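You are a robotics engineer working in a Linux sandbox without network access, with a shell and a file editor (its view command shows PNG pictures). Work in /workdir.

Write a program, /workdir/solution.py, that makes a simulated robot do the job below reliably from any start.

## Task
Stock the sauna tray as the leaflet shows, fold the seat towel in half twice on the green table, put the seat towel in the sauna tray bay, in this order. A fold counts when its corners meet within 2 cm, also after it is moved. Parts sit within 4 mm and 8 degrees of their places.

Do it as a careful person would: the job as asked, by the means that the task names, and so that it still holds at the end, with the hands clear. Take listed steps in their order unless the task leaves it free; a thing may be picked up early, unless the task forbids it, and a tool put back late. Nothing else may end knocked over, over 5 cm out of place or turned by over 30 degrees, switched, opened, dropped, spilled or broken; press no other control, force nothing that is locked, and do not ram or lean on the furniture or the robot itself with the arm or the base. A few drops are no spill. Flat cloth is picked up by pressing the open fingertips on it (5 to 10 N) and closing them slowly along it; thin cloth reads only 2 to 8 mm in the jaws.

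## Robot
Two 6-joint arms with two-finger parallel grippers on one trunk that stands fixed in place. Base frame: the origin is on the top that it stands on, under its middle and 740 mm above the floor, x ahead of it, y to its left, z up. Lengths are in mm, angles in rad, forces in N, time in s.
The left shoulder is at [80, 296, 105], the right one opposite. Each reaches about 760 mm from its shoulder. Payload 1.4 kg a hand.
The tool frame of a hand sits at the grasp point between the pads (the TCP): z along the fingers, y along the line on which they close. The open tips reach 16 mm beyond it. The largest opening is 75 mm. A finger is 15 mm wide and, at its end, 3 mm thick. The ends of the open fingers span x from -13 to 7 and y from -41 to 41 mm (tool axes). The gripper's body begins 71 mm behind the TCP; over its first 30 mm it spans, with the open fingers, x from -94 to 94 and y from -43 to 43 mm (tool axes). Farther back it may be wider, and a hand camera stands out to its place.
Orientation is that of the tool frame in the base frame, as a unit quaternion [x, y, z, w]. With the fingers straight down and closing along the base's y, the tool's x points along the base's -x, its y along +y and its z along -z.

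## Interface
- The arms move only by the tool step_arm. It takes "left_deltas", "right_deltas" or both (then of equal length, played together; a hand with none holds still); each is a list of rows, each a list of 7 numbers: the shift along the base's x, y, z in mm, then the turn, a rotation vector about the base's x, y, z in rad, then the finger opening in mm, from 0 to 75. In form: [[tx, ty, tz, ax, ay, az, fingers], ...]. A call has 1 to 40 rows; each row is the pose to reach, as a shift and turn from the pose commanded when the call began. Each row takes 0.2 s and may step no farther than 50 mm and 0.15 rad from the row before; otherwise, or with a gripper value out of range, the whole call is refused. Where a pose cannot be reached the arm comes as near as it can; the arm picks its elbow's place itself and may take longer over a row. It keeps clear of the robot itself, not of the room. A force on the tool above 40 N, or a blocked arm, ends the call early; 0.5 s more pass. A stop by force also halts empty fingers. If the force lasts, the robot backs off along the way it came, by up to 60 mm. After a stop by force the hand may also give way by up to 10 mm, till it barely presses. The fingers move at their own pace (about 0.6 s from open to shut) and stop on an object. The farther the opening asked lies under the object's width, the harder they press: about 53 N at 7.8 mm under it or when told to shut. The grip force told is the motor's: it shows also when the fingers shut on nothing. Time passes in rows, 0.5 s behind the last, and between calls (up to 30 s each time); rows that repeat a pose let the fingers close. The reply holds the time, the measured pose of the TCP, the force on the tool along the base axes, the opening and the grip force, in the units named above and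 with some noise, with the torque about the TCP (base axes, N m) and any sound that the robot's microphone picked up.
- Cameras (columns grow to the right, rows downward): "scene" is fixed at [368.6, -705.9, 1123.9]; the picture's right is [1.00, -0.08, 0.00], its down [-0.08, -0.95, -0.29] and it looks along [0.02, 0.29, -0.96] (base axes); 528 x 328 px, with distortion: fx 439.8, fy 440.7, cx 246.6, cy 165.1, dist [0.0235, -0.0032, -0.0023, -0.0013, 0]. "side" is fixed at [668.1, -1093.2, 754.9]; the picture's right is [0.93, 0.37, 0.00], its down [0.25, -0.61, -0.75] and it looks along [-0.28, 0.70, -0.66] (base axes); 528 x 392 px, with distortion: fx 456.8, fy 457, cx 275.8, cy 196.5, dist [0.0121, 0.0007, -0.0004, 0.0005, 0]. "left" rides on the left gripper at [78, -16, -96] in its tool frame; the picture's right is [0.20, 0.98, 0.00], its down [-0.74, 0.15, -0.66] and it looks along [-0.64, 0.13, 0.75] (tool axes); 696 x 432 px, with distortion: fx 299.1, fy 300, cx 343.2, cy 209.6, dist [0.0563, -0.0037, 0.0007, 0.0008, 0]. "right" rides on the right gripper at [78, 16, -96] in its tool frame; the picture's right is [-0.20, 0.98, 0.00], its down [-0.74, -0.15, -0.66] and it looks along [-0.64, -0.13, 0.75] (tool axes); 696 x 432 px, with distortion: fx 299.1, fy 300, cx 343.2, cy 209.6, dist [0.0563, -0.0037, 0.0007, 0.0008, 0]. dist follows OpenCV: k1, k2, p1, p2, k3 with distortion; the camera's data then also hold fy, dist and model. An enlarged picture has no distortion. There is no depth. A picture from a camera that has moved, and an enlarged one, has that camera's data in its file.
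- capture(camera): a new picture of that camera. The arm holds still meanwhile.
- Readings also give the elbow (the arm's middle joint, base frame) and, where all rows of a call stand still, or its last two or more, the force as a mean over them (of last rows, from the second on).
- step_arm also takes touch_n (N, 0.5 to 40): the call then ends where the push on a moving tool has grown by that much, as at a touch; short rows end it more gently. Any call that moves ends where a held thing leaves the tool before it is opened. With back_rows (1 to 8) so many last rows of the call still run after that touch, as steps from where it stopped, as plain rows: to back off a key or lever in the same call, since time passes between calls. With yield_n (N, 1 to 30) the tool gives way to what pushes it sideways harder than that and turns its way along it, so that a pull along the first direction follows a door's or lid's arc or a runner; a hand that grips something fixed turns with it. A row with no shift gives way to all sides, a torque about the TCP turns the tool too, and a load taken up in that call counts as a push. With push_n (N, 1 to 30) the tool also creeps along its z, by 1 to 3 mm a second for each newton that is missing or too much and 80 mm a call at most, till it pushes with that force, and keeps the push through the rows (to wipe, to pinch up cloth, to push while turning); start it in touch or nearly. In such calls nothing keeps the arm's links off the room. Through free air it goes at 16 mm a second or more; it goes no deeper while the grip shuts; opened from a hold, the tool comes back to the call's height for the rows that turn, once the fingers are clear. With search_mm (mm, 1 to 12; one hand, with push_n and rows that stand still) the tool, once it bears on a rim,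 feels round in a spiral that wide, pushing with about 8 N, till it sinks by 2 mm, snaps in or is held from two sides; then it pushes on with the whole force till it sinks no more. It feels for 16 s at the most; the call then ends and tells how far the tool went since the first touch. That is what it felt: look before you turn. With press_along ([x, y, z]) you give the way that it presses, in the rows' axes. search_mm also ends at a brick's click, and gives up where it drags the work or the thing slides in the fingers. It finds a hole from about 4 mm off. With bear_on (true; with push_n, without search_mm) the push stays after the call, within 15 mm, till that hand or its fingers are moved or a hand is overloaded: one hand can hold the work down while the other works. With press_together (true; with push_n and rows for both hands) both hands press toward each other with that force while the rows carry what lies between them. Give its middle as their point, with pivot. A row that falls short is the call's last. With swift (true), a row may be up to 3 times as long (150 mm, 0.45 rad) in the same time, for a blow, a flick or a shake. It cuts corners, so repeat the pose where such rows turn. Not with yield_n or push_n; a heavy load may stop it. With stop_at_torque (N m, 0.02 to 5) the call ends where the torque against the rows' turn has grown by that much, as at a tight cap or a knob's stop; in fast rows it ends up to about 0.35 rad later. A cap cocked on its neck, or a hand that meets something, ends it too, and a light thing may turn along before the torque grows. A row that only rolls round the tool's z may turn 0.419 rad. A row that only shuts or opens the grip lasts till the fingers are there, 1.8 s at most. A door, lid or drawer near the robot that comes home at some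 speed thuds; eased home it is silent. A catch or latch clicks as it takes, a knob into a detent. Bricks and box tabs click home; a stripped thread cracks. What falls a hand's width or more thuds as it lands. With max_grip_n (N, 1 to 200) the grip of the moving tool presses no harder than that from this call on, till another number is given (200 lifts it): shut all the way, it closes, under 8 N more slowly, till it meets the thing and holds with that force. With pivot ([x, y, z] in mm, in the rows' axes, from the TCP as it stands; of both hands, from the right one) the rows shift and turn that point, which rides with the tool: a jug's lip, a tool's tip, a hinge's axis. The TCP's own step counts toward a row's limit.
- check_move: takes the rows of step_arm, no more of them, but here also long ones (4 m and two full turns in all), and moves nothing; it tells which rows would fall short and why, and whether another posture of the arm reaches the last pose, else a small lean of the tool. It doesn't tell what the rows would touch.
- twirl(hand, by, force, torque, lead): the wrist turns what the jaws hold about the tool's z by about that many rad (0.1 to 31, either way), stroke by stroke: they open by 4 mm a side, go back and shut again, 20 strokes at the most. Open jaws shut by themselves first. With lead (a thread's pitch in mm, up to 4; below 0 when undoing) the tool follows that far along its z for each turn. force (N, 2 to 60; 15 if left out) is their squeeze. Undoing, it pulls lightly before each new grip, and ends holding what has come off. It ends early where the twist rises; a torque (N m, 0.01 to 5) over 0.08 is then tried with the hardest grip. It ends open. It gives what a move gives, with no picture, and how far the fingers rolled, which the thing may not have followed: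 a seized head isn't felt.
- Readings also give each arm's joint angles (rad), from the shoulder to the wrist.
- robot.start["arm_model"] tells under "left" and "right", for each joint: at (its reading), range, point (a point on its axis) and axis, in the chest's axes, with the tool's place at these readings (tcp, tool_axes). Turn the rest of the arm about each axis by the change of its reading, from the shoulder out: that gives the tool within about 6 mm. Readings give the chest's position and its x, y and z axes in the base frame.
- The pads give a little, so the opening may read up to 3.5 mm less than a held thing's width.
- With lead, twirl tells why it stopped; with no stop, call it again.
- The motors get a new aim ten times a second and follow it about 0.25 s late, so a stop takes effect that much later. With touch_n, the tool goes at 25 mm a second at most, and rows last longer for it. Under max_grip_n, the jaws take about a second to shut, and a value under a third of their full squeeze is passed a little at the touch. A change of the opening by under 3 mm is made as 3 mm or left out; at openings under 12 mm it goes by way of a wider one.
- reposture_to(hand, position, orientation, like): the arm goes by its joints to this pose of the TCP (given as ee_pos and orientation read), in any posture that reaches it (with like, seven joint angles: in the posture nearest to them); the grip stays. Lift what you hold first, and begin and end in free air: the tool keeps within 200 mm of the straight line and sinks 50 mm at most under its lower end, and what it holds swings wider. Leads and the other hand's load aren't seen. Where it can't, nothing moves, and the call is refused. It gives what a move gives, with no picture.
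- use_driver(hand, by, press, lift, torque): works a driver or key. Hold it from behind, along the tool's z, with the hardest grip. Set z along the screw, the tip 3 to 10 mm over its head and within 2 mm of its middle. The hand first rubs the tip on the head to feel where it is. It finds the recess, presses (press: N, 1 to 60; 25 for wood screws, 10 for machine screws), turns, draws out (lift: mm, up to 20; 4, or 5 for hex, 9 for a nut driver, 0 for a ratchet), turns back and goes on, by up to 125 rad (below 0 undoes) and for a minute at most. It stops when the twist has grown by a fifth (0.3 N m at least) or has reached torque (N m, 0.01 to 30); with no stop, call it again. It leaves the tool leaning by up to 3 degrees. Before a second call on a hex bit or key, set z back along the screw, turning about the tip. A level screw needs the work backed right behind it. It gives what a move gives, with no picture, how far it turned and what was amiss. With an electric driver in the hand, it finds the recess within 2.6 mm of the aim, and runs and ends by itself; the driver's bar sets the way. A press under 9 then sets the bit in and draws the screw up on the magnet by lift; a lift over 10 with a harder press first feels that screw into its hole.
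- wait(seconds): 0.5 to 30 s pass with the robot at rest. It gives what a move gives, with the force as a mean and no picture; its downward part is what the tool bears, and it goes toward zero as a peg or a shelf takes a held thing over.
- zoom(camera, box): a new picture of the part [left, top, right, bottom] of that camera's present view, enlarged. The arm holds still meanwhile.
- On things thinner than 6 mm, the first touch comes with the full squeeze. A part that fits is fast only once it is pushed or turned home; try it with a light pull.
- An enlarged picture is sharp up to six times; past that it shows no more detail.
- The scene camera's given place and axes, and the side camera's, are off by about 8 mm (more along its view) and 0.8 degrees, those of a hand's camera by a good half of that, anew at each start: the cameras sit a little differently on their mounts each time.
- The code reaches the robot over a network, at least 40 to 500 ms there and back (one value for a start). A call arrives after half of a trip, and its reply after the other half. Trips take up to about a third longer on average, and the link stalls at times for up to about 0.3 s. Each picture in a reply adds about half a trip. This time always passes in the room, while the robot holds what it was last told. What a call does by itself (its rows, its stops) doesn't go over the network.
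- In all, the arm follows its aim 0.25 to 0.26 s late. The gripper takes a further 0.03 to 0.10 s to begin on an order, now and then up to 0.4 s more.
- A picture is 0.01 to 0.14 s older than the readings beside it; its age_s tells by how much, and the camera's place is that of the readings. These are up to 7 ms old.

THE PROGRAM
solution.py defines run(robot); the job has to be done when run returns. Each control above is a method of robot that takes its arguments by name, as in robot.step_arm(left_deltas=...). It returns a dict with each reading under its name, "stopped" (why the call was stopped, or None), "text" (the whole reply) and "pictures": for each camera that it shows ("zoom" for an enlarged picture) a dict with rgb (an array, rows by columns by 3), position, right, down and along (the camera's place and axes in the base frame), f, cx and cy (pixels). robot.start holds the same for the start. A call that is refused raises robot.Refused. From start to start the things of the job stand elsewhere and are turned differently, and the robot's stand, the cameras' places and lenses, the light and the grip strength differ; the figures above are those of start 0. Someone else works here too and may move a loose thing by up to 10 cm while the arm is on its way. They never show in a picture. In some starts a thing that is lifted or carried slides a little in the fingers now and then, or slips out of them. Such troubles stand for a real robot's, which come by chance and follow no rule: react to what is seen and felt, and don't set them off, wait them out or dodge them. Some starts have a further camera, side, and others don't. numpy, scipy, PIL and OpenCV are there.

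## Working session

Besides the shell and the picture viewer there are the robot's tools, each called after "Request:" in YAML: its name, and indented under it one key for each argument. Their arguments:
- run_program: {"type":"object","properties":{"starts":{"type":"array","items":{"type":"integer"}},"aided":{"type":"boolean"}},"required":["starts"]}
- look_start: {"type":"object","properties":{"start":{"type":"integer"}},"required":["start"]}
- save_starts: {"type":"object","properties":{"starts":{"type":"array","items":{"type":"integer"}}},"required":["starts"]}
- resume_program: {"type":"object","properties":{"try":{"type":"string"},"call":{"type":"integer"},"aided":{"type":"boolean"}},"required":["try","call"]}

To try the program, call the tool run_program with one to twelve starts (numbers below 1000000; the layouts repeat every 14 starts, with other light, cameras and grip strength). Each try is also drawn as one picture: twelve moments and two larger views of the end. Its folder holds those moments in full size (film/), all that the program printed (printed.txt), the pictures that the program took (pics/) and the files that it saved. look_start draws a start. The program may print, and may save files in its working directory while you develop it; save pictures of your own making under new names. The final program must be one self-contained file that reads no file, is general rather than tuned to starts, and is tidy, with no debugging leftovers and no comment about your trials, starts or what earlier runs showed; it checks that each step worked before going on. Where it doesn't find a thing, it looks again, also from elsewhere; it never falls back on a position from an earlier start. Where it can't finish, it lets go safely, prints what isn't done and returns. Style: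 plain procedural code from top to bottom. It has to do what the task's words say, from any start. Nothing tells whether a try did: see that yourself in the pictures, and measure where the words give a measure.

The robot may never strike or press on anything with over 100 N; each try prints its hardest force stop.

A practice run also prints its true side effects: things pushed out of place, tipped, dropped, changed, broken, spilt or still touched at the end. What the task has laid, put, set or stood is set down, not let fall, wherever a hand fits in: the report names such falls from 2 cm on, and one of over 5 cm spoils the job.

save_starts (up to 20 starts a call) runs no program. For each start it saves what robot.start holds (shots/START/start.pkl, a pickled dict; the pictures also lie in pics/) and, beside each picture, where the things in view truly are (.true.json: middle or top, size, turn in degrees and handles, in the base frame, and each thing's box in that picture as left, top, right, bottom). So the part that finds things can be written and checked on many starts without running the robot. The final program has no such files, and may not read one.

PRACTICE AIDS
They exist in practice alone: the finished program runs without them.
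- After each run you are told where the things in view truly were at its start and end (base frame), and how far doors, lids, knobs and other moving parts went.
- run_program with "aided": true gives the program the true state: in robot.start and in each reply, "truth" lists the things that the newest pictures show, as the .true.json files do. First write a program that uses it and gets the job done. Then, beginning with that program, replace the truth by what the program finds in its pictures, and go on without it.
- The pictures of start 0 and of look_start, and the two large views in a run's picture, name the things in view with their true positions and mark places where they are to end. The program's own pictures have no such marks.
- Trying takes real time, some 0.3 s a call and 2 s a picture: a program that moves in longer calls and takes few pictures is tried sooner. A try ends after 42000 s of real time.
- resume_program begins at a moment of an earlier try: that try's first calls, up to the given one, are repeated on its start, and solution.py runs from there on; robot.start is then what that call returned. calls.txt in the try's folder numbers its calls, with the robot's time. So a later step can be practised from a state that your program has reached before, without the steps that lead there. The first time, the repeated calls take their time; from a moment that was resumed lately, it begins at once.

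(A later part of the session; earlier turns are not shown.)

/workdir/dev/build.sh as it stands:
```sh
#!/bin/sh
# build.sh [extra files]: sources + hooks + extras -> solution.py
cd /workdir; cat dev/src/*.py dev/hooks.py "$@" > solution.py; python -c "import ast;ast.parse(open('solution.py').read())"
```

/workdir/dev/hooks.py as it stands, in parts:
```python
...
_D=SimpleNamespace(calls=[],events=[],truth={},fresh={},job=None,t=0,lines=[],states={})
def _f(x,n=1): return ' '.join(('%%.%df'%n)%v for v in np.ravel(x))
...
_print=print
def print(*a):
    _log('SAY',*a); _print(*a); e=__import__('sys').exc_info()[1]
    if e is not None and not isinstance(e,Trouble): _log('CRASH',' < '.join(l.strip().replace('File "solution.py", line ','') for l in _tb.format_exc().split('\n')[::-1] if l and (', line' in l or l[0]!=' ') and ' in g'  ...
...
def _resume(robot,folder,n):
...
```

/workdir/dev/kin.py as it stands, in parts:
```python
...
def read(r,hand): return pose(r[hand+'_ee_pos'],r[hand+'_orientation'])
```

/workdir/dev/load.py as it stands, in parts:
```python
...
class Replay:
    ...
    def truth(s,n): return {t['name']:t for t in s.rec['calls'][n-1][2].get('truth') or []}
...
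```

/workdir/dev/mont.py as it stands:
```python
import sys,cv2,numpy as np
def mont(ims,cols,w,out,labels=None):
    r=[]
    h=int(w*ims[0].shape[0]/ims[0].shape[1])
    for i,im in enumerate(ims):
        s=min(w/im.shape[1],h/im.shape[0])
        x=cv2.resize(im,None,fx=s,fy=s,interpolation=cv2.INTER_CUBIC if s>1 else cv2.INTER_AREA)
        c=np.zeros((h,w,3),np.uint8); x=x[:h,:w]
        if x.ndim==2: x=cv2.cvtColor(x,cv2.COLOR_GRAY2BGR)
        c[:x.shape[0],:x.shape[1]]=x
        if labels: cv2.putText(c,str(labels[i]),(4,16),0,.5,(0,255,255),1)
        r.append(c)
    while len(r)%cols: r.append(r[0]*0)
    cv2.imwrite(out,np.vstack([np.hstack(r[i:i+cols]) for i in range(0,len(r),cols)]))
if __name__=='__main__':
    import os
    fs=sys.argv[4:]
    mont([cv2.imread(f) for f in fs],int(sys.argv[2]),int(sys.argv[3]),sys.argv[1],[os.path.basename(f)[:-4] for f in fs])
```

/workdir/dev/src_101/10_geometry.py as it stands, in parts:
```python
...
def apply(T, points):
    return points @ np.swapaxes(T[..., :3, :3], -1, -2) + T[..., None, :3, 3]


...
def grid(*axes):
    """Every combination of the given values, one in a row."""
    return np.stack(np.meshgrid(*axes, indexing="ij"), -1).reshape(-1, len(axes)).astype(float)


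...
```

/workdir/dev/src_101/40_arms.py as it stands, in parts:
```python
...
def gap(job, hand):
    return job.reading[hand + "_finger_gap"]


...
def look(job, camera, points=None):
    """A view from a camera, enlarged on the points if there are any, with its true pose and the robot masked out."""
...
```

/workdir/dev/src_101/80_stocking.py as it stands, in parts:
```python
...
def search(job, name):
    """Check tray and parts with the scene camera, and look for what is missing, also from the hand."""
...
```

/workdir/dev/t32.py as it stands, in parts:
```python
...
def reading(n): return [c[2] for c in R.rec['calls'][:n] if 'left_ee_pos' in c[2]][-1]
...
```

View /workdir/tmp/m.png

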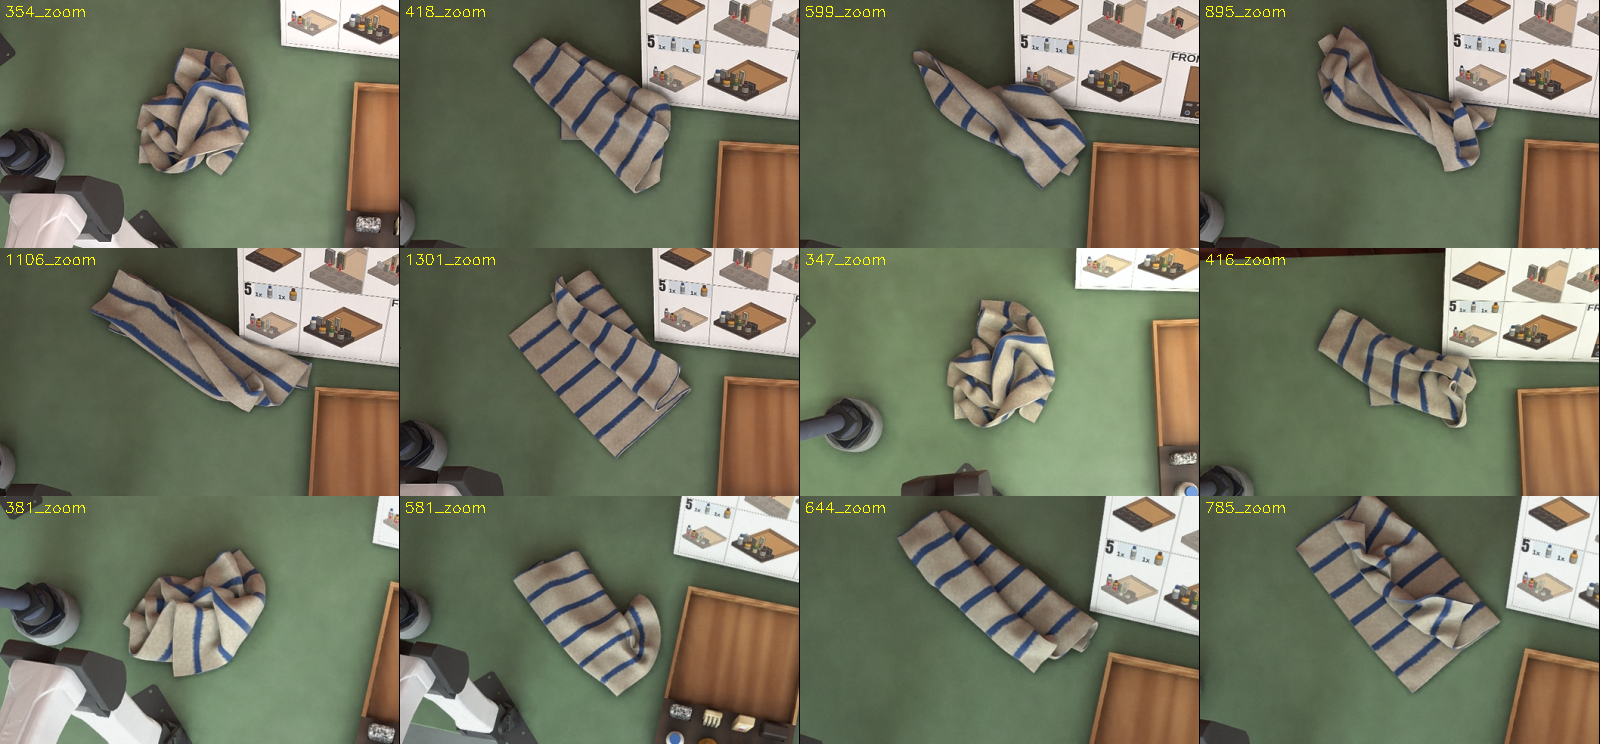

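```bash
cd /workdir && grep -l -i -E 'swift|shake' dev/*.py dev/src*/*.py 2>/dev/null | tr '\n' ' '; echo; grep -i -n -E 'swift|shake' dev/*.py | cut -c1-200 | head -20; ls dev/*.md dev/*.txt 2>/dev/null; ls dev/y*.py dev/x*.py | tr '\n' ' '; echo; cat dev/ylib.py | head -60; grep -n "def _resume" -A32 dev/hooks.py
```

```text
dev/x1.py dev/x10.py dev/x11.py dev/x12.py dev/x2.py dev/x3.py dev/x4.py dev/x4lib.py dev/x5.py dev/x6.py dev/x7.py dev/x8.py dev/x9.py dev/xlib.py dev/y1.py dev/y2.py dev/y3.py dev/y4.py dev/y5.py dev/ylib.py 

_D.order=[2,1,0,3]
def _state(job,label,frame=None,cam='right'):
    if cam=='right': _zoom(job,'right')
    else: look(job,'scene',np.mean(_D.truth['seat towel']['own_corners'],0)+grid([-120,120],[-120,120],[0]))
    t=_D.fresh.get('seat towel')
    if not t: return
    if frame is None: frame=turn(2,heading(tool_now(job,'right')[:3,1])-np.pi/2)
    C=np.array(t['own_corners'])[_D.order]; c=(C-C.mean(0))@frame[:3,:3]; c[:,2]=C[:,2]
    s='%-10s'%label+' | '.join(' '.join('%3.0f'%v for v in x) for x in c)+'  L2-L1 %3.0f %3.0f  L3-L4 %3.0f %3.0f'%(*(c[1]-c[0])[:2],*(c[2]-c[3])[:2])+'  max %.0f'%norm(c[:,None,:2]-c[:,:2],axis=2).max()+' at '+_f(C.mean(0)[:2],0)
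    _log('STATE',s); _print(len(_D.calls),s)
106:def _resume(robot,folder,n):
107-    rec=_pk.load(open('/workdir/runs/'+folder+'/rec.pkl','rb'))
108-    key=[k for k in rec['states'] if k[0]<=n][-1]
109-    job=SimpleNamespace(**_pk.loads(rec['states'][key])); job.robot=robot; _D.job=job
110-    _D.calls+=[('old',{},{'pictures':{}})]*n; _D.states[n,'resume']=rec['states'][key]
111-    job.cameras={c:make_view(robot.capture(camera=c)['pictures'][c]) for c in ('scene','left','right')}
112-    import glob; folder0=sorted(glob.glob("/workdir/runs/*"+folder[3:]+"/rec.pkl"))[0].split("/")[-2] if rec["calls"][0][0]=="old" else folder; rec0=_pk.load(open("/workdir/runs/"+folder0+"/rec.pkl","rb"))
113-    for i,c in enumerate(job.cameras):
114-        p=dict(rec0["calls"][i][2]["pictures"][c],rgb=cv2.imread(glob.glob("/workdir/runs/%s/pics/%03d_%s.png"%(folder0,i+1,c))[0])[:,:,::-1]); job.cameras[c].green=make_view(p).green
115-    job.reading=robot.wait(seconds=0.5)
116-    for h in SIDE: job.arms[h].opening=0 if job.reading[h+'_grasp_force']>10 else min(75,job.reading[h+'_finger_gap'])
117-    return job
118-_run0=run
119-def run(robot):
120-    t0=_tm.process_time()
121-    try: globals().get("_main",_run0)(_Robot(robot))
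122-    except Exception:
123-        _log('CRASH',' < '.join(l.strip().replace('File "solution.py", line ','') for l in _tb.format_exc().split('\n')[::-1] if l and (', line' in l or l[0]!=' ') and ' in g' not in l)); _print(_tb.format_exc().strip().split('\n')[-1])
124-    _log('END cpu %.0f rss %d'%(_tm.process_time()-t0,__import__('resource').getrusage(0).ru_maxrss/1024),len(_D.job.stocked)); _print(_D.lines[-1])
125-    open('log.txt','w').write('\n'.join(_D.lines)+'\n')
126-    _pk.dump({'start':{k:v for k,v in robot.start.items() if k!='pictures'},'calls':_D.calls,'events':_D.events,'states':_D.states},open('rec.pkl','wb'))
```

```bash
cd /workdir && awk '$1>=325 && $1<=374' runs/100_start313/log.txt | cut -c1-170 | grep -v -E 'corner ' | tail -75
```

```text
325 t722   step l 9 d -2.8 -16.7 0.1 at 340 -17 20 F -1 2 5 gap 12.0 0.0 {'push_n': 7} 
326 t724   step l 3 d -1.0 -5.4 0.9 at 339 -25 21 F 0 3 6 gap 4.3 11.8 {'max_grip_n': 200} 
327 t725   step l 1 d 0.0 0.0 0.0 at 339 -26 21 F -0 3 6 gap 2.9 53.7 {'max_grip_n': 40} 
328 t726   step l 1 d 0.0 0.0 0.0 at 339 -26 21 F -1 3 6 gap 2.9 52.4 {'max_grip_n': 200} 
328 t726 PINCHED left 2.9 -1.2 0.4 -2.3 yaw -11 lean 9
329 t726 TOOK left [3] 0 -1 11 gap 2.9
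329 t726 TAKE_TIP right
330 t732   step r 20 d 458.4 211.0 -178.2 at 290 -346 155 F 1 0 0 gap 74.9 0.1  
331 t734   step r 4 d -44.2 114.7 -29.9 at 244 -231 125 F 1 0 1 gap 74.9 0.0  
332 t735   step r 3 d 2.7 -0.1 -60.1 at 246 -232 65 F -0 1 1 gap 74.9 0.0  
333 t735  outline r333 373 TRUE 229 -116 3 | 138 -130 7 | 237 -246 4 | 337 -33 5 open 0.28
333 t735 CLOSER
334 t739   step r 8 d -2.5 -10.9 -24.8 at 245 -242 39 F -0 -0 -0 gap 50.9 0.1  
335 t740   step r 1 d -1.7 -1.3 1.3 at 244 -243 40 F 1 0 0 gap 50.9 0.0  
336 t743   step r 8 d 0.0 0.0 0.0 at 243 -242 29 F -1 -0 2 gap 50.9 0.2 {'push_n': 7} 
337 t745   step r 4 d 0.0 0.0 0.0 at 243 -242 29 F 1 -1 8 gap 50.9 0.0 {'push_n': 7} 
338 t748   step r 10 d -0.1 4.5 2.8 at 242 -238 30 F 0 0 2 gap 50.9 0.7  
339 t749   step r 1 d 1.4 0.9 0.9 at 242 -237 31 F -0 -1 1 gap 50.9 0.1  
340 t750   step r 1 d 1.8 -0.1 1.1 at 244 -237 31 F -1 1 -0 gap 50.9 0.2  
341 t753   step r 8 d 0.0 0.0 0.0 at 244 -237 26 F 1 -1 8 gap 50.9 0.0 {'push_n': 7} 
342 t755   step r 4 d 0.0 0.0 0.0 at 244 -237 26 F -0 -1 9 gap 50.6 0.1 {'push_n': 7} 
342 t755 PLEAT right 3.8
342 t755 PINCH
343 t757   step r 6 d -0.5 -3.9 10.6 at 244 -241 36 F 0 1 1 gap 50.9 0.0  
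344 t758   step r 1 d -1.0 0.8 0.8 at 244 -241 35 F -0 0 -0 gap 50.9 0.2  
345 t761   step r 8 d 0.0 0.0 0.0 at 243 -240 25 F 1 -2 11 gap 50.9 0.0 {'push_n': 7} 
346 t763   step r 4 d 0.0 0.0 0.0 at 243 -240 25 F 1 -3 7 gap 50.9 0.1 {'push_n': 7} 
347 t766   step r 9 d 6.9 13.6 3.3 at 250 -225 28 F -1 -2 7 gap 12.5 1.0 {'push_n': 7} 
348 t767   step r 3 d 2.1 5.2 1.6 at 254 -219 30 F -2 -2 5 gap 5.0 10.6 {'max_grip_n': 200} 
349 t768   step r 1 d 0.0 0.0 0.0 at 254 -218 29 F -0 -1 6 gap 3.6 49.2 {'max_grip_n': 40} 
350 t770   step r 1 d 0.0 0.0 0.0 at 254 -218 29 F -0 -2 6 gap 3.6 49.8 {'max_grip_n': 200} 
350 t770 PINCHED right 3.6 1.8 3.7 1.8 yaw -26 lean 15
351 t770 TOOK right [2] -0 -3 10 gap 3.6
351 t770 FIND_HEM
351 t770 STRETCH
352 t776   step l 20 d -33.8 13.0 155.0 at 307 -12 170 F -0 0 -1 gap 2.9 52.8  
352 t776   step r 20 d -12.7 3.1 147.4 at 239 -216 173 F -1 -0 -1 gap 3.1 47.8  
353 t781   step l 20 d -92.2 18.8 200.6 at 213 8 370 F 1 0 1 gap 2.9 52.7  
353 t781   step r 20 d -11.3 8.1 206.4 at 225 -211 375 F 1 -0 0 gap 3.1 47.2  
354 t783   step l 4 d -12.2 0.2 32.6 at 203 8 403 F -1 0 -2 gap 2.9 52.9  
354 t783   step r 4 d 1.7 5.7 39.6 at 228 -206 416 F -0 1 -2 gap 3.1 47.0  
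355 t786   step l 9 d -6.2 13.7 -0.5 at 196 22 402 F 1 0 -0 gap 2.9 52.9  
355 t786   step r 9 d 1.7 -13.4 -2.9 at 230 -216 414 F 0 -0 -1 gap 3.1 47.3  
356 t788   step l 7 d -1.2 12.5 1.2 at 195 33 404 F -0 -1 1 gap 2.9 53.3  
356 t788   step r 7 d 2.7 -15.0 -1.3 at 234 -232 415 F -1 -0 0 gap 3.1 46.9  
357 t791   step l 6 d -3.2 14.9 -2.0 at 192 49 401 F 0 -0 0 gap 2.9 53.6  
357 t791   step r 6 d 1.9 -12.5 -2.9 at 234 -244 412 F 0 -0 -1 gap 3.1 46.6  
358 t793   step l 7 d -4.0 11.7 0.4 at 190 58 406 F 0 -2 -2 gap 2.9 52.9  
358 t793   step r 7 d 5.7 -14.9 -0.7 at 242 -254 411 F -1 1 -1 gap 3.1 46.8  
359 t795   step l 6 d -4.0 13.2 -4.9 at 188 64 405 F 1 -5 -1 gap 2.9 52.5  
359 t795   step r 6 d 1.6 -14.4 -0.6 at 244 -259 411 F -1 4 -0 gap 3.1 47.7  
360 t797   step l 3 d 3.0 -18.3 -3.2 at 188 53 398 F 0 0 -2 gap 2.9 52.9  
360 t797   step r 3 d -7.8 15.8 0.2 at 236 -256 410 F 0 0 -1 gap 3.1 47.1  
360 t797 STRETCH 304
360 t797 LAY_OUT
361 t801   step l 14 d 194.8 38.1 -116.0 at 380 90 280 F 1 -1 0 gap 2.9 52.4  
361 t801   step r 14 d 204.7 42.2 -121.5 at 439 -217 292 F -0 1 -0 gap 3.1 47.0  
362 t805   step l 18 d 21.9 0.9 -245.6 at 404 91 37 F -2 1 1 gap 2.9 53.3  
362 t805   step r 18 d 22.7 6.8 -253.2 at 453 -210 39 F -4 0 6 gap 3.1 47.9  
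363 t805 GRIP right [2] -3 2 7 gap 3.1
363 t805 LET_DOWN
364 t808   step l 4 d 14.8 13.0 2.9 at 419 106 38 F -1 1 -0 gap 43.9 0.1  
364 t808   step r 4 d 19.2 -6.6 3.9 at 480 -216 42 F 0 1 0 gap 44.2 0.2  
365 t810   step l 5 d -5.1 2.9 66.8 at 413 110 101 F -0 -0 0 gap 43.9 0.0  
365 t810   step r 5 d -9.6 -5.3 65.4 at 471 -222 107 F -0 -0 -2 gap 44.2 0.1  
366 t814   step l 11 d -246.9 91.1 185.0 at 167 199 289 F 0 -0 1 gap 43.9 0.1  
367 t819   step r 20 d -284.6 -443.8 131.6 at 188 -665 234 F 1 -2 0 gap 44.2 0.1  
368 t823   step r 15 d -356.4 109.9 97.8 at -168 -558 335 F 0 0 -1 gap 44.2 0.1  
370 t823  outline s370 460 TRUE 316 -85 3 | 398 -149 8 | 493 -207 21 | 419 97 3 open 0.3
371 t830   step r 20 d 535.7 153.3 5.3 at 369 -405 343 F 1 1 1 gap 14.2 0.1  
372 t833   step r 14 d -162.6 389.3 10.2 at 205 -14 352 F 0 -0 -1 gap 14.2 0.1  
374 t839   step r 20 d 52.3 -549.0 -17.5 at 258 -559 333 F 1 -0 1 gap 14.2 0.0  
```

```bash
cd /workdir && grep -n "^def " dev/src/40_arms.py | tr '\n' ' '; echo; sed -n '/^def play/,/^def settle/p' dev/src/40_arms.py; grep -n "def _peek" -A10 dev/hooks.py; cat dev/y5.py | head -30; ls runs/100_start313/pics | head -8
```

```text
17:def foot_shift(hand, errors): 23:def true_links(job, hand, q): 28:def joints_for(job, hand, T): 34:def joints_now(job, hand): 38:def tool_now(job, hand): 42:def mount(job, hand): 46:def gap(job, hand): 50:def holding(job): 55:def body_now(job, hand): 62:def play(job, paths, openings=None, **options): 86:def paced(paths, step): 99:def in_reach(path): 103:def reachable(job, hand, poses): 111:def straight(job, hand, *goals): 117:def follow(job, paths, step=30, openings=None): 127:def settle(job, hand, goal, tolerance=0.8, tries=4): 136:def set_fingers(job, hand, openings, **options): 141:def look(job, camera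, points=None): 
def play(job, paths, openings=None, **options):
    """Run paths of joint readings, one row for each posture. Gives why they were stopped, if they were."""
    count = len(next(iter(paths.values())))
    for first in range(0, count, 20):
        rows = {}
        for hand, path in paths.items():
            start, poses = links(hand, joints_now(job, hand))[3], links(hand, path[first:first + 20])[3]
            fingers = np.broadcast_to((openings or {}).get(hand, job.arms[hand].opening), count)[first:first + 20]
            rows[hand] = np.c_[poses[:, :3, 3] - start[:3, 3], to_vector(poses @ inv(start))[:, 3:], fingers]
            job.arms[hand].opening = fingers[-1]
        lead = int(max(max(norm(row[0, :3]) / 48, norm(row[0, 3:6]) / 0.14) for row in rows.values()))
        ramp = np.c_[np.outer(np.arange(1, lead + 1) / (lead + 1), np.ones(6)), np.ones(lead)]
        deltas = {hand + "_deltas": np.vstack([ramp * row[0], row]).tolist() for hand, row in rows.items()}
        try:
            job.reading = job.robot.step_arm(**deltas, **options)
        except job.robot.Refused as refusal:
            raise Trouble(f"the robot refused a move ({refusal})") from None
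        if job.load and not holding(job):
            raise Trouble(f"the {job.load.name} slipped in the fingers")
        if job.reading["stopped"]:
            return job.reading["stopped"]
    return None


def paced(paths, step):
    """The paths in as many even rows as it takes for no tool to go faster than step in a row."""
    length = 0
    for hand, path in paths.items():
        poses = links(hand, path)[3]
        moves = to_vector(inv(poses[:-1]) @ poses[1:])
        turns = np.maximum(norm(moves[:, 3:], axis=1), 0.7 * abs(np.diff(path, axis=0)).max(1))
        length = np.maximum(length, np.maximum(norm(moves[:, :3], axis=1), 320 * turns) + 1e-6)
    along = np.r_[0, np.cumsum(length)]
    at = np.linspace(0, along[-1], int(along[-1] / step) + 2)[1:]
    return {hand: np.stack([np.interp(at, along, joint) for joint in path.T], 1) for hand, path in paths.items()}


def in_reach(path):
    return np.maximum(joint_room(path), joint_room(path + [0, 0, 0.2, 0, 0, 0])) > -0.02


def reachable(job, hand, poses):
    """The joint path through these tool poses."""
    path = joints_for(job, hand, poses)
    if not in_reach(path).all():
        raise Trouble(f"the {hand} hand can't reach along its way")
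    return path


def straight(job, hand, *goals):
    """The joint path that takes the tool along straight lines through these poses."""
    corners = [tool_now(job, hand), *goals]
    return reachable(job, hand, np.vstack([blend(a, b, 12) for a, b in zip(corners, corners[1:])]))


def follow(job, paths, step=30, openings=None):
    """Go along joint paths on which nothing should be met."""
    stopped = play(job, paced(paths, step), openings)
    if stopped:
        raise Trouble(f"the arm {stopped.split(';')[0]}")
    for hand, path in paths.items():
        if norm((true_links(job, hand, path[-1])[3] - tool_now(job, hand))[:3, 3]) > 30:
            raise Trouble(f"the {hand} arm fell short of its goal")


def settle(job, hand, goal, tolerance=0.8, tries=4):
99:def _peek(job,label='',at=(290,-20,0),size=330):
100-    look(job,'scene',grid([at[0]-size,at[0]+size],[at[1]-size,at[1]+size],[0])); _log('PEEK',label,_towel())
101-for _n in ('pinch','release','take_tip','place_frames','spread','stretch','lay_out','let_down','first_fold','second_fold','smooth_fold','inspect_fold','stow','fold_towel','prepare_desk','free_hands'):
102-    if _n in globals(): _wrap(_n,before=_snap(_n))
103-_wrap('pinch',lambda r,job,p:_log('PINCHED',p.hand,gap(job,p.hand),_f((tool_now(job,p.hand)-p.poses[-1])[:3,3]),'yaw %.0f'%np.degrees(heading(p.poses[-1][:3,1])-np.pi/2),'lean %.0f'%np.degrees(np.arccos(min(1,-p.poses[-1][2,2])))))
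104-_wrap('find_mount',lambda r,job,h:_log('MOUNT',h,'share %.2f'%_D.share,_f(job.arms[h].mount[:3,3])))
105-_wrap('begin',lambda job,robot: setattr(_D,'job',job))
106-def _resume(robot,folder,n):
107-    rec=_pk.load(open('/workdir/runs/'+folder+'/rec.pkl','rb'))
108-    key=[k for k in rec['states'] if k[0]<=n][-1]
109-    job=SimpleNamespace(**_pk.loads(rec['states'][key])); job.robot=robot; _D.job=job

def _iron(job,zs,inset=18):
    C=np.array(_D.truth['seat towel']['own_corners']); B=job.bench; c=apply(inv(B),C)
    F=B@shift(c[:,0].max(),c[:,1].mean()+inset,0)
    at=lambda x,z:F@tool_at([x,0,z],np.pi/2,0.1)@shift(0,0,-TIP_LENGTH)
    travel(job,'right',joints_for(job,'right',at(-70,60)),0)
    for z in zs:
        c=apply(inv(B),np.array(_D.truth['seat towel']['own_corners'])); F=B@shift(c[:,0].max(),c[:,1].mean()+inset,0)
        glide(job,{'right':[at(-70,45),at(-70,z)]},10)
        glide(job,{'right':[at(-14,z)]},5); _state(job,'iron %d'%z,B); _print('   tip',_f((inv(F)@tool_now(job,'right')@shift(0,0,16))[:3,3]),job.reading['right_force'])
        glide(job,{'right':[at(-14,50)]},8); _state(job,' up',B)
def _main(robot):
    job=_resume(robot,'097_start207',475); job.folds=2; _state(job,'fold2',job.bench,'scene')
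    _iron(job,[22,19,16,13,10])
    park(job,'right'); _peek(job,at=(450,-130,0),size=110)
000_left.json
000_left.png
000_right.json
000_right.png
000_scene.json
000_scene.png
000_side.json
000_side.png
```

```bash
cd /workdir && cat > dev/y6.py <<'E'

def _show(job,label):
    box=apply(job.desk,grid([-60,200],[-220,220],[0,430]))
    look(job,'scene',box); 
    try: job.robot.capture(camera='side')
    except Exception as e: pass
    t=_D.truth.get('seat towel'); C=apply(inv(job.desk),np.array(t['own_corners']))
    _print(len(_D.calls),label,' | '.join(_f(c,0) for c in C),t.get('open'),'gaps',gap(job,'left'),gap(job,'right'),job.reading['stopped'])
def _shake(job,vec,pattern):
    d=job.desk[:3,:3]@vec
    rows=[[*(d*k),0,0,0,0] for k in pattern]
    job.reading=job.robot.step_arm(left_deltas=rows,right_deltas=rows,swift=True)
    if job.reading['stopped']: _print(job.reading['stopped'])
    job.reading=job.robot.wait(seconds=2)
def _main(robot):
    job=_resume(robot,'100_start313',360); _show(job,'hang')
    _shake(job,[30,0,0],[1,-1]*5+[0,0]); _show(job,'x30 fast')
    _shake(job,[60,0,0],[1,-1]*5+[0,0]); _show(job,'x60 fast')
    _shake(job,[50,0,0],[1,1,-1,-1]*4+[0,0]); _show(job,'x50 slow')
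    _shake(job,[0,0,120],[1,1,0,0]*4+[0,0]); _show(job,'z120')
E
sh dev/build.sh dev/xlib.py dev/ylib.py dev/y6.py
```

```text
(no output)
```

Request:
resume_program:
  try: "100_start313"
  call: 360
  aided: true

```text
start 313: the program ran to its end; ended at 827 s after 22 calls; force stops 0; side effects: st cloth is still touched; picture: runs/102_start313/film.png
truly, at the start (base frame, mm): tar shampoo bottle middle [388.0, -264.0, 57.0], turned -25.0 degrees; lotion bottle middle [365.0, -385.0, 52.0], turned -46.0 degrees; birch scent bottle middle [437.0, -216.0, 49.0], turned 81.0 degrees; sauna honey bottle middle [242.0, -450.0, 40.0], turned 152.0 degrees; tar soap bar middle [311.0, -420.0, 35.0], turned -40.0 degrees; sauna sand timer middle [450.0, -310.0, 9.0], turned -46.0 degrees; nail brush middle [344.0, -304.0, 43.0], turned 30.0 degrees; pumice stone middle [219.0, -338.0, 38.0], turned 52.0 degrees; seat towel middle [266.0, -129.0, 20.0], its own corners [[229.0, -116.0, 3.0], [138.0, -130.0, 7.0], [237.0, -246.0, 4.0], [341.0, -3.0, 3.0]], 28% lying open; green table top [375.0, -191.0, 0.0], turned -45.0 degrees; sauna tray bay top [541.0, -463.0, 5.0], turned -45.0 degrees; sauna tray middle [502.0, -502.0, 15.0], turned -45.0 degrees
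truly, at the end (base frame, mm): tar shampoo bottle middle [466.0, -675.0, 63.0], turned -55.0 degrees; lotion bottle middle [331.0, -539.0, 58.0], turned -77.0 degrees; birch scent bottle middle [423.0, -629.0, 55.0], turned -175.0 degrees; sauna honey bottle middle [377.0, -587.0, 46.0], turned -164.0 degrees; tar soap bar middle [505.0, -628.0, 41.0], turned -45.0 degrees; sauna sand timer middle [460.0, -582.0, 71.0], turned -45.0 degrees; nail brush middle [418.0, -542.0, 49.0], turned -46.0 degrees; pumice stone middle [373.0, -496.0, 44.0], turned -44.0 degrees; seat towel middle [172.0, -166.0, 288.0], its own corners [[154.0, -114.0, 55.0], [180.0, -216.0, 223.0], [232.0, -254.0, 414.0], [62.0, -1.0, 401.0]], 15% lying open; green table top [375.0, -191.0, 0.0], turned -45.0 degrees; sauna tray bay top [542.0, -463.0, 5.0], turned -45.0 degrees
366 hang 82 4 50 | 32 -98 216 | 68 -154 406 | 66 144 397 None gaps 2.9 3.1 None
370 x30 fast 61 1 52 | 25 -99 219 | 56 -152 410 | 35 142 398 None gaps 2.9 3.1 None
374 x60 fast 37 9 56 | 5 -101 222 | 53 -152 411 | -32 137 401 None gaps 2.9 3.1 None
378 x50 slow 15 15 53 | 4 -96 219 | 52 -145 408 | -65 135 400 None gaps 2.9 3.1 None
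382 z120 4 4 55 | 10 -99 224 | 54 -148 414 | -63 134 401 None gaps 2.9 3.1 None
382 t825 END cpu 1 rss 242 8
```

```bash
cd /workdir && ls runs/102_start313/pics/*.png | xargs -n1 basename | tr '\n' ' '; f=$(ls runs/102_start313/pics/*_zoom.png | head -1); s=$(ls runs/102_start313/pics/*_side.png | tail -5 | head -1); r=$(ls runs/102_start313/pics/*_right.png | tail -1); l=$(ls runs/102_start313/pics/*_left.png | tail -1); python dev/mont.py tmp/m.png 2 750 $f $s $r $l
```

```text
410_scene.png 411_left.png 412_right.png 414_zoom.png 415_side.png 418_zoom.png 419_side.png 422_zoom.png 423_side.png 426_zoom.png 427_side.png 430_zoom.png 431_side.png 
```

View /workdir/tmp/m.png

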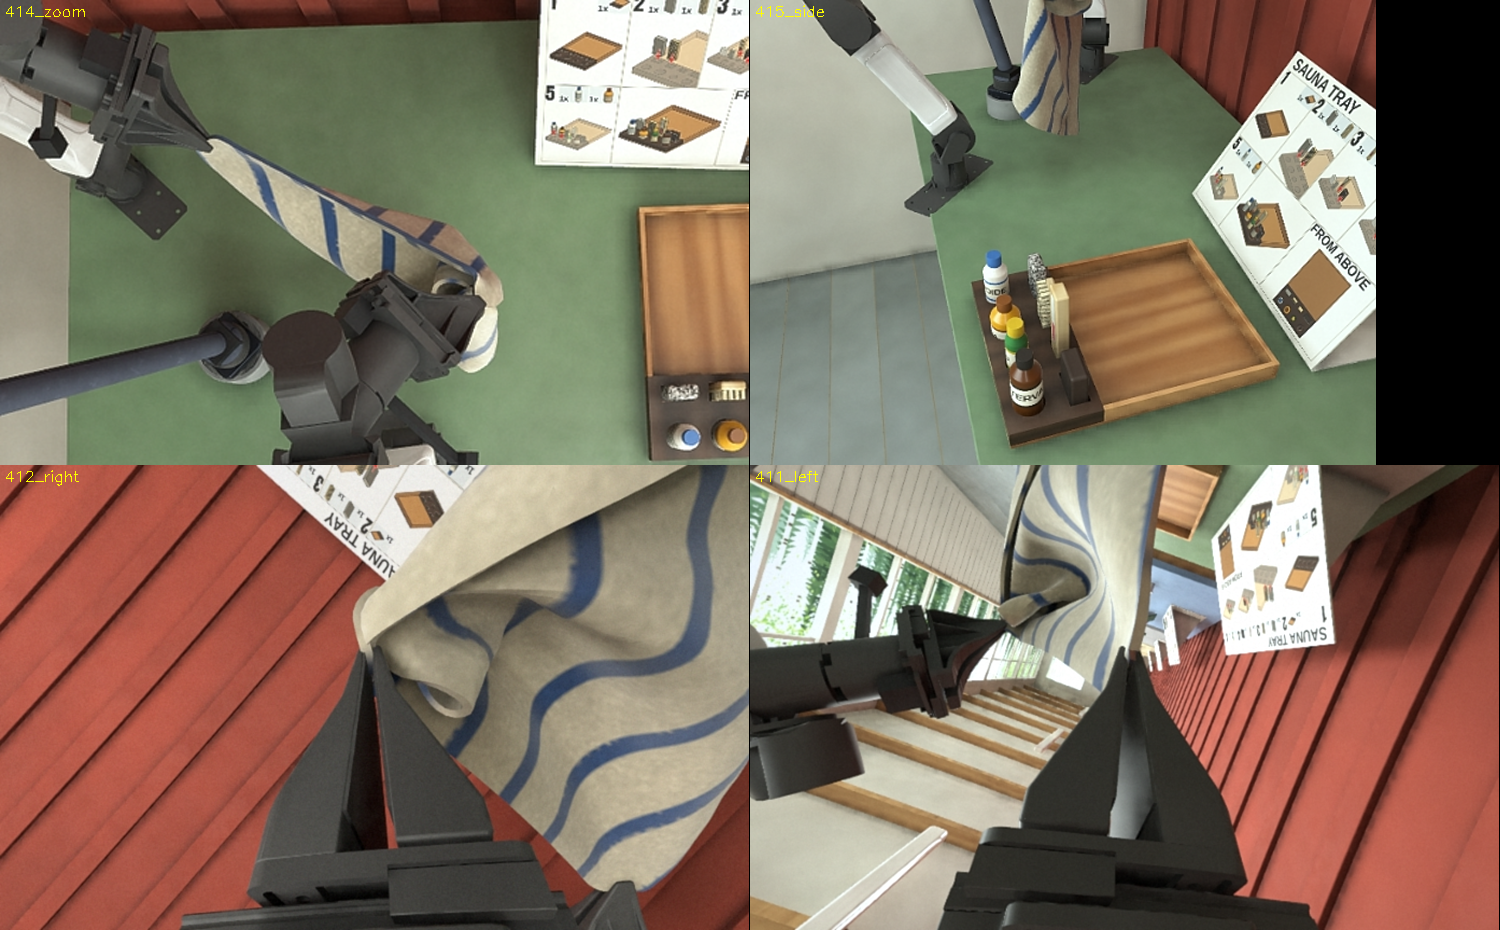

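```bash
cd /workdir && cat > dev/t180.py <<'E'
import numpy as np,sys,glob,re,itertools
R=np.array([[.7071,.7071],[-.7071,.7071]])
rows=[]
for f in sorted(glob.glob('runs/%s_*/log.txt'%sys.argv[1])):
    L=open(f).read().split('\n')
    def truth(i):
        for l in L[i::-1]:
            if 'TRUE' in l: return np.array([[float(v) for v in c.split()] for c in l.split('TRUE')[1].split('open')[0].split('|')])
    i2=[i for i,l in enumerate(L) if 'STACK fold2' in l]; ib=[i for i,l in enumerate(L) if 'STACK bay' in l]; i1=[i for i,l in enumerate(L) if 'STACK fold1' in l]
    if not ib: continue
    C1,C2,CB=truth(i1[-1]),truth(i2[-1]),truth(ib[-1])
    took=[int(re.search(r'\[(\d)',l).group(1)) for l in L[:i1[-1]] if 'TOOK' in l and re.search(r'\[(\d)',l)][-2:]
    x=np.argsort(C1[:,0]); near,far=x[:2],x[2:]
    o=[[k for k in far if k not in took][0],[k for k in far if k in took][0],[k for k in near if k in took][0],[k for k in near if k not in took][0]]
    d=C1[o[0],:2]-C1[o[3],:2]; d/=np.linalg.norm(d); B=np.array([d,[-d[1],d[0]]]).T
    a=(C2[o,:2]-C2[o[0],:2])@B; b=(CB[o,:2]-CB[o[0],:2])@R
    f1=[(C1[o[2],:2]-C1[o[3],:2])@B,(C1[o[1],:2]-C1[o[0],:2])@B]
    m=lambda c:max(np.linalg.norm(p-q) for p,q in itertools.combinations(c,2))
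    s=lambda c:' | '.join('%3.0f %3.0f'%tuple(p) for p in c)
    pin=[l for l in L[i2[-1]:] if 'PINCHED' in l][-1].split('PINCHED right')[1]
    print(f.split('/')[1],o,'f1',s(f1),' f2',s(a[1:]),'m%.0f'%m(a),' bay',s(b[1:]),'m%.0f'%m(b),'z',CB[o,2].astype(int),pin)
    rows.append(np.r_[np.ravel(f1),a[1:].ravel(),b[1:].ravel()])
print(np.round(np.mean(rows,0),1)); print(np.round(np.std(rows,0),1))
E
python dev/t180.py 100; python dev/t180.py 088;  python dev/t180.py 087; grep -h 'TOOK right \[0 1 2 3\]' runs/100_*/log.txt | cut -c1-100
```

```text
100_start207 [np.int64(2), np.int64(1), np.int64(0), np.int64(3)] f1  12  -4 |  12   2  f2  11   2 |  10  -1 |  -2  -1 m13  bay  11  -1 |  12   1 |   1  -1 m12 z [ 9 12 19 26]  13.0 7.6 5.4 1.8 yaw -7 lean 40
100_start225 [np.int64(2), np.int64(1), np.int64(0), np.int64(3)] f1   9  -4 |   8  -2  f2   7  -2 |   4  -8 |  -8  -6 m16  bay   7  -4 |   6  -8 |  -4 -11 m13 z [ 9 14 19 24]  12.1 7.9 3.4 1.3 yaw -12 lean 40
100_start227 [np.int64(2), np.int64(1), np.int64(0), np.int64(3)] f1  12  -3 |  12   2  f2  10   1 |  10  -1 |  -3  -1 m13  bay  12   2 |  14   4 |   1   0 m15 z [ 9 13 20 26]  12.1 5.4 3.1 1.9 yaw -12 lean 40
100_start230 [np.int64(2), np.int64(1), np.int64(0), np.int64(3)] f1  17  -4 |  13   3  f2  13   3 |   8  -9 |  -2  -3 m16  bay  12   1 |  10  -4 |   1   0 m12 z [ 9 13 20 28]  11.8 8.0 3.5 1.2 yaw -12 lean 40
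100_start232 [np.int64(2), np.int64(1), np.int64(0), np.int64(3)] f1  12  -9 |  12   3  f2  13   1 |   8  -8 |  -7   1 m20  bay  12  -1 |  10  -7 |  -6  -6 m18 z [ 9 13 19 29]  11.7 9.5 3.1 2.7 yaw -15 lean 40
100_start234 [np.int64(2), np.int64(1), np.int64(0), np.int64(3)] f1  10  -7 |   9   2  f2   8   1 |   8  -3 |  -7  -1 m16  bay   9  -2 |   9  -4 |  -4  -5 m13 z [ 9 14 20 27]  12.1 6.8 4.1 2.6 yaw -12 lean 40
100_start313 [np.int64(0), np.int64(3), np.int64(2), np.int64(1)] f1  12  -4 |   8  -1  f2   9  -2 |   5  -8 | -14  -5 m24  bay   5  -4 |   2 -16 | -16 -17 m25 z [ 9 14 14 27]  12.0 8.3 5.6 5.7 yaw -11 lean 40
100_start321 [np.int64(2), np.int64(1), np.int64(0), np.int64(3)] f1  10  -0 |  10  -1  f2   9  -1 |   6  -5 |  -7  -6 m17  bay   6  -4 |   8  -7 |  -5  -8 m13 z [ 9 15 20 27]  12.2 10.6 3.9 2.1 yaw -13 lean 40
[11.7 -4.2 10.5  1.  10.1  0.4  7.4 -5.3 -6.4 -2.7  9.4 -1.6  9.  -5.1
 -3.7 -6. ]
[2.2 2.4 1.8 1.8 1.8 1.8 2.  3.  3.9 2.5 2.7 2.1 3.4 5.7 5.3 5.5]
088_start195 [np.int64(2), np.int64(1), np.int64(0), np.int64(3)] f1  14   2 |  11   4  f2  11   3 |  11  -0 |  -1   1 m12  bay  13   4 |  14   4 |   1   1 m15 z [ 9 12 19 26]  12.6 6.3 3.7 0.5 yaw -9 lean 40
088_start206 [np.int64(2), np.int64(1), np.int64(0), np.int64(3)] f1  10   6 |   9   0  f2   9  -1 |  11   4 |  -7   4 m18  bay   9  -1 |  13   6 |  -6   0 m19 z [ 9 14 18 34]  11.1 6.5 3.5 2.5 yaw -10 lean 40
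088_start211 [np.int64(2), np.int64(1), np.int64(0), np.int64(3)] f1  12   6 |   8   3  f2   8   2 |  11   4 |  -6   4 m17  bay  12   1 |  13   4 |  -2   1 m16 z [ 9 14 21 33]  11.9 5.7 3.7 0.3 yaw -10 lean 40
088_start214 [np.int64(2), np.int64(1), np.int64(0), np.int64(3)] f1  13   3 |  12   4  f2  12   4 |   9   1 |  -3   4 m15  bay  13   5 |  10   4 |  -1   6 m15 z [ 9  9 20 31]  12.3 3.4 3.4 0.6 yaw -10 lean 40
088_start219 [np.int64(2), np.int64(1), np.int64(0), np.int64(3)] f1  11  -0 |  11  -1  f2  10  -3 |   7  -3 |  -5   0 m15  bay  14   1 |  11   1 |   3  -1 m14 z [ 9 12 20 29]  12.5 5.4 4.8 2.5 yaw -10 lean 40
088_start221 [np.int64(2), np.int64(1), np.int64(0), np.int64(3)] f1  12   6 |   9   0  f2   9   0 |  10   1 |  -6   2 m17  bay   8  -1 |  11   4 |  -4   1 m15 z [ 9 14 20 30]  12.9 5.3 4.0 -1.1 yaw -11 lean 40
088_start222 [np.int64(1), np.int64(2), np.int64(3), np.int64(0)] f1  15  -5 |  10   3  f2   9   2 |   9  -0 |  -6  -1 m16  bay   9   2 |  11  -3 |  -1  -2 m12 z [ 9 13 17 31]  11.5 5.2 2.8 0.4 yaw -15 lean 40
088_start224 [np.int64(3), np.int64(0), np.int64(1), np.int64(2)] f1   7   1 |   8  -3  f2   6  -3 |   4  -2 |  -9   0 m15  bay   7   4 |   6  -4 |  -4  -1 m12 z [ 9 14 23 28]  11.9 6.5 5.3 2.0 yaw -14 lean 40
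088_start257 [np.int64(2), np.int64(1), np.int64(0), np.int64(3)] f1  16   1 |   9   5  f2   8   4 |   5  -2 |  -7  -3 m17  bay  13 -10 |   8 -13 |  -2 -16 m16 z [ 9  9 20 25]  9.2 5.8 7.0 2.8 yaw -2 lean 40
[12.2  2.2  9.8  1.7  9.1  1.   8.7  0.3 -5.7  1.2 11.   0.6 10.9  0.4
 -1.6 -1.3]
[2.5 3.3 1.4 2.5 1.8 2.6 2.5 2.4 2.2 2.4 2.4 4.3 2.4 5.8 2.4 5.7]
087_start198 [np.int64(2), np.int64(1), np.int64(0), np.int64(3)] f1   9   2 |   8   1  f2   6   1 |   9   7 |  -6   6 m15  bay  13  -9 |  15  -8 |   1  -9 m17 z [ 9  9 21 35]  11.2 5.6 4.3 0.8 yaw -9 lean 40
087_start199 [np.int64(2), np.int64(1), np.int64(0), np.int64(3)] f1  11   2 |  11   5  f2  11   3 |  10   4 |  -4   4 m14  bay  13   2 |  16   6 |   1   4 m17 z [ 9 12 18 28]  11.3 3.8 3.4 1.7 yaw -12 lean 40
087_start202 [np.int64(2), np.int64(1), np.int64(0), np.int64(3)] f1  11  -1 |  11  -2  f2  10  -2 |   8  -5 |  -4  -5 m14  bay   9  -1 |   8  -4 |  -3  -6 m13 z [ 9 14 20 27]  11.8 9.1 4.2 2.9 yaw -12 lean 40
087_start210 [np.int64(1), np.int64(2), np.int64(3), np.int64(0)] f1  16  -5 |  11   2  f2  11   3 |   2  -5 |  -8  -2 m19  bay  11   4 |   3  -8 |  -4  -8 m20 z [ 9 13 14 27]  12.9 6.4 2.8 0.1 yaw -15 lean 40
087_start229 [np.int64(2), np.int64(1), np.int64(0), np.int64(3)] f1   6   2 |   8   3  f2   4   0 |   5   3 | -11   1 m16  bay   4  -1 |   7   3 |  -6  -1 m13 z [ 9 15 21 29]  12.2 9.3 5.2 3.3 yaw -4 lean 40
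087_start243 [np.int64(2), np.int64(1), np.int64(0), np.int64(3)] f1  10  -1 |  10   2  f2   8   2 |   8  -1 |  -8  -3 m16  bay  11   0 |  11   3 |  -1  -1 m13 z [ 9 14 22 27]  12.2 6.7 4.0 3.9 yaw -9 lean 40
[10.5  0.1  9.9  1.9  8.2  1.2  7.1  0.6 -6.7  0.3 10.5 -0.8  9.9 -1.4
 -2.1 -3.8]
[3.3 2.4 1.2 2.  2.5 1.9 2.7 4.6 2.4 3.9 3.1 4.2 4.5 5.5 2.4 4.5]
507 t879 TOOK right [0 1 2 3] -42 -11 8 | -41 -14 19 | -30 -10 25 | -35 -5 -1 gap 13.0
497 t909 TOOK right [0 1 2 3] -44 -17 1 | -47 -20 11 | -39 -17 23 | -38 -7 -9 gap 12.1
524 t1099 TOOK right [0 1 2 3] -43 -18 7 | -42 -18 18 | -32 -13 24 | -43 -6 -24 gap 12.1
483 t1084 TOOK right [0 1 2 3] -48 -13 -1 | -42 -28 16 | -30 -17 23 | -41 -3 -28 gap 11.8
530 t960 TOOK right [0 1 2 3] -44 -9 -3 | -38 -26 13 | -24 -20 20 | -31 5 -25 gap 11.7
541 t982 TOOK right [0 1 2 3] -45 -20 2 | -45 -19 14 | -36 -15 23 | -41 -7 -28 gap 12.1
818 t1884 TOOK right [0 1 2 3] -25 -10 24 | -24 3 -33 | -38 -7 -3 | -35 -16 15 gap 12.0
543 t1151 TOOK right [0 1 2 3] -42 -17 6 | -44 -15 16 | -35 -9 26 | -35 -5 -6 gap 12.2
```

```bash
cd /workdir && python dev/mont.py tmp/m.png 3 530 runs/100_start313/pics/{377_right,396_zoom,839_right,857_right,873_right,898_zoom}.png; ls runs/101_start327/pics/*.png | xargs -n1 basename | awk -F_ '$1+0>=1340' | sort -n | tr '\n' ' '
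```

```text
1341_scene.png 1342_zoom.png 1346_left.png 1358_right.png 1370_right.png 1372_right.png 1376_right.png 1383_scene.png 1384_zoom.png 1385_scene.png 1386_zoom.png 1390_right.png 1413_zoom.png 
```

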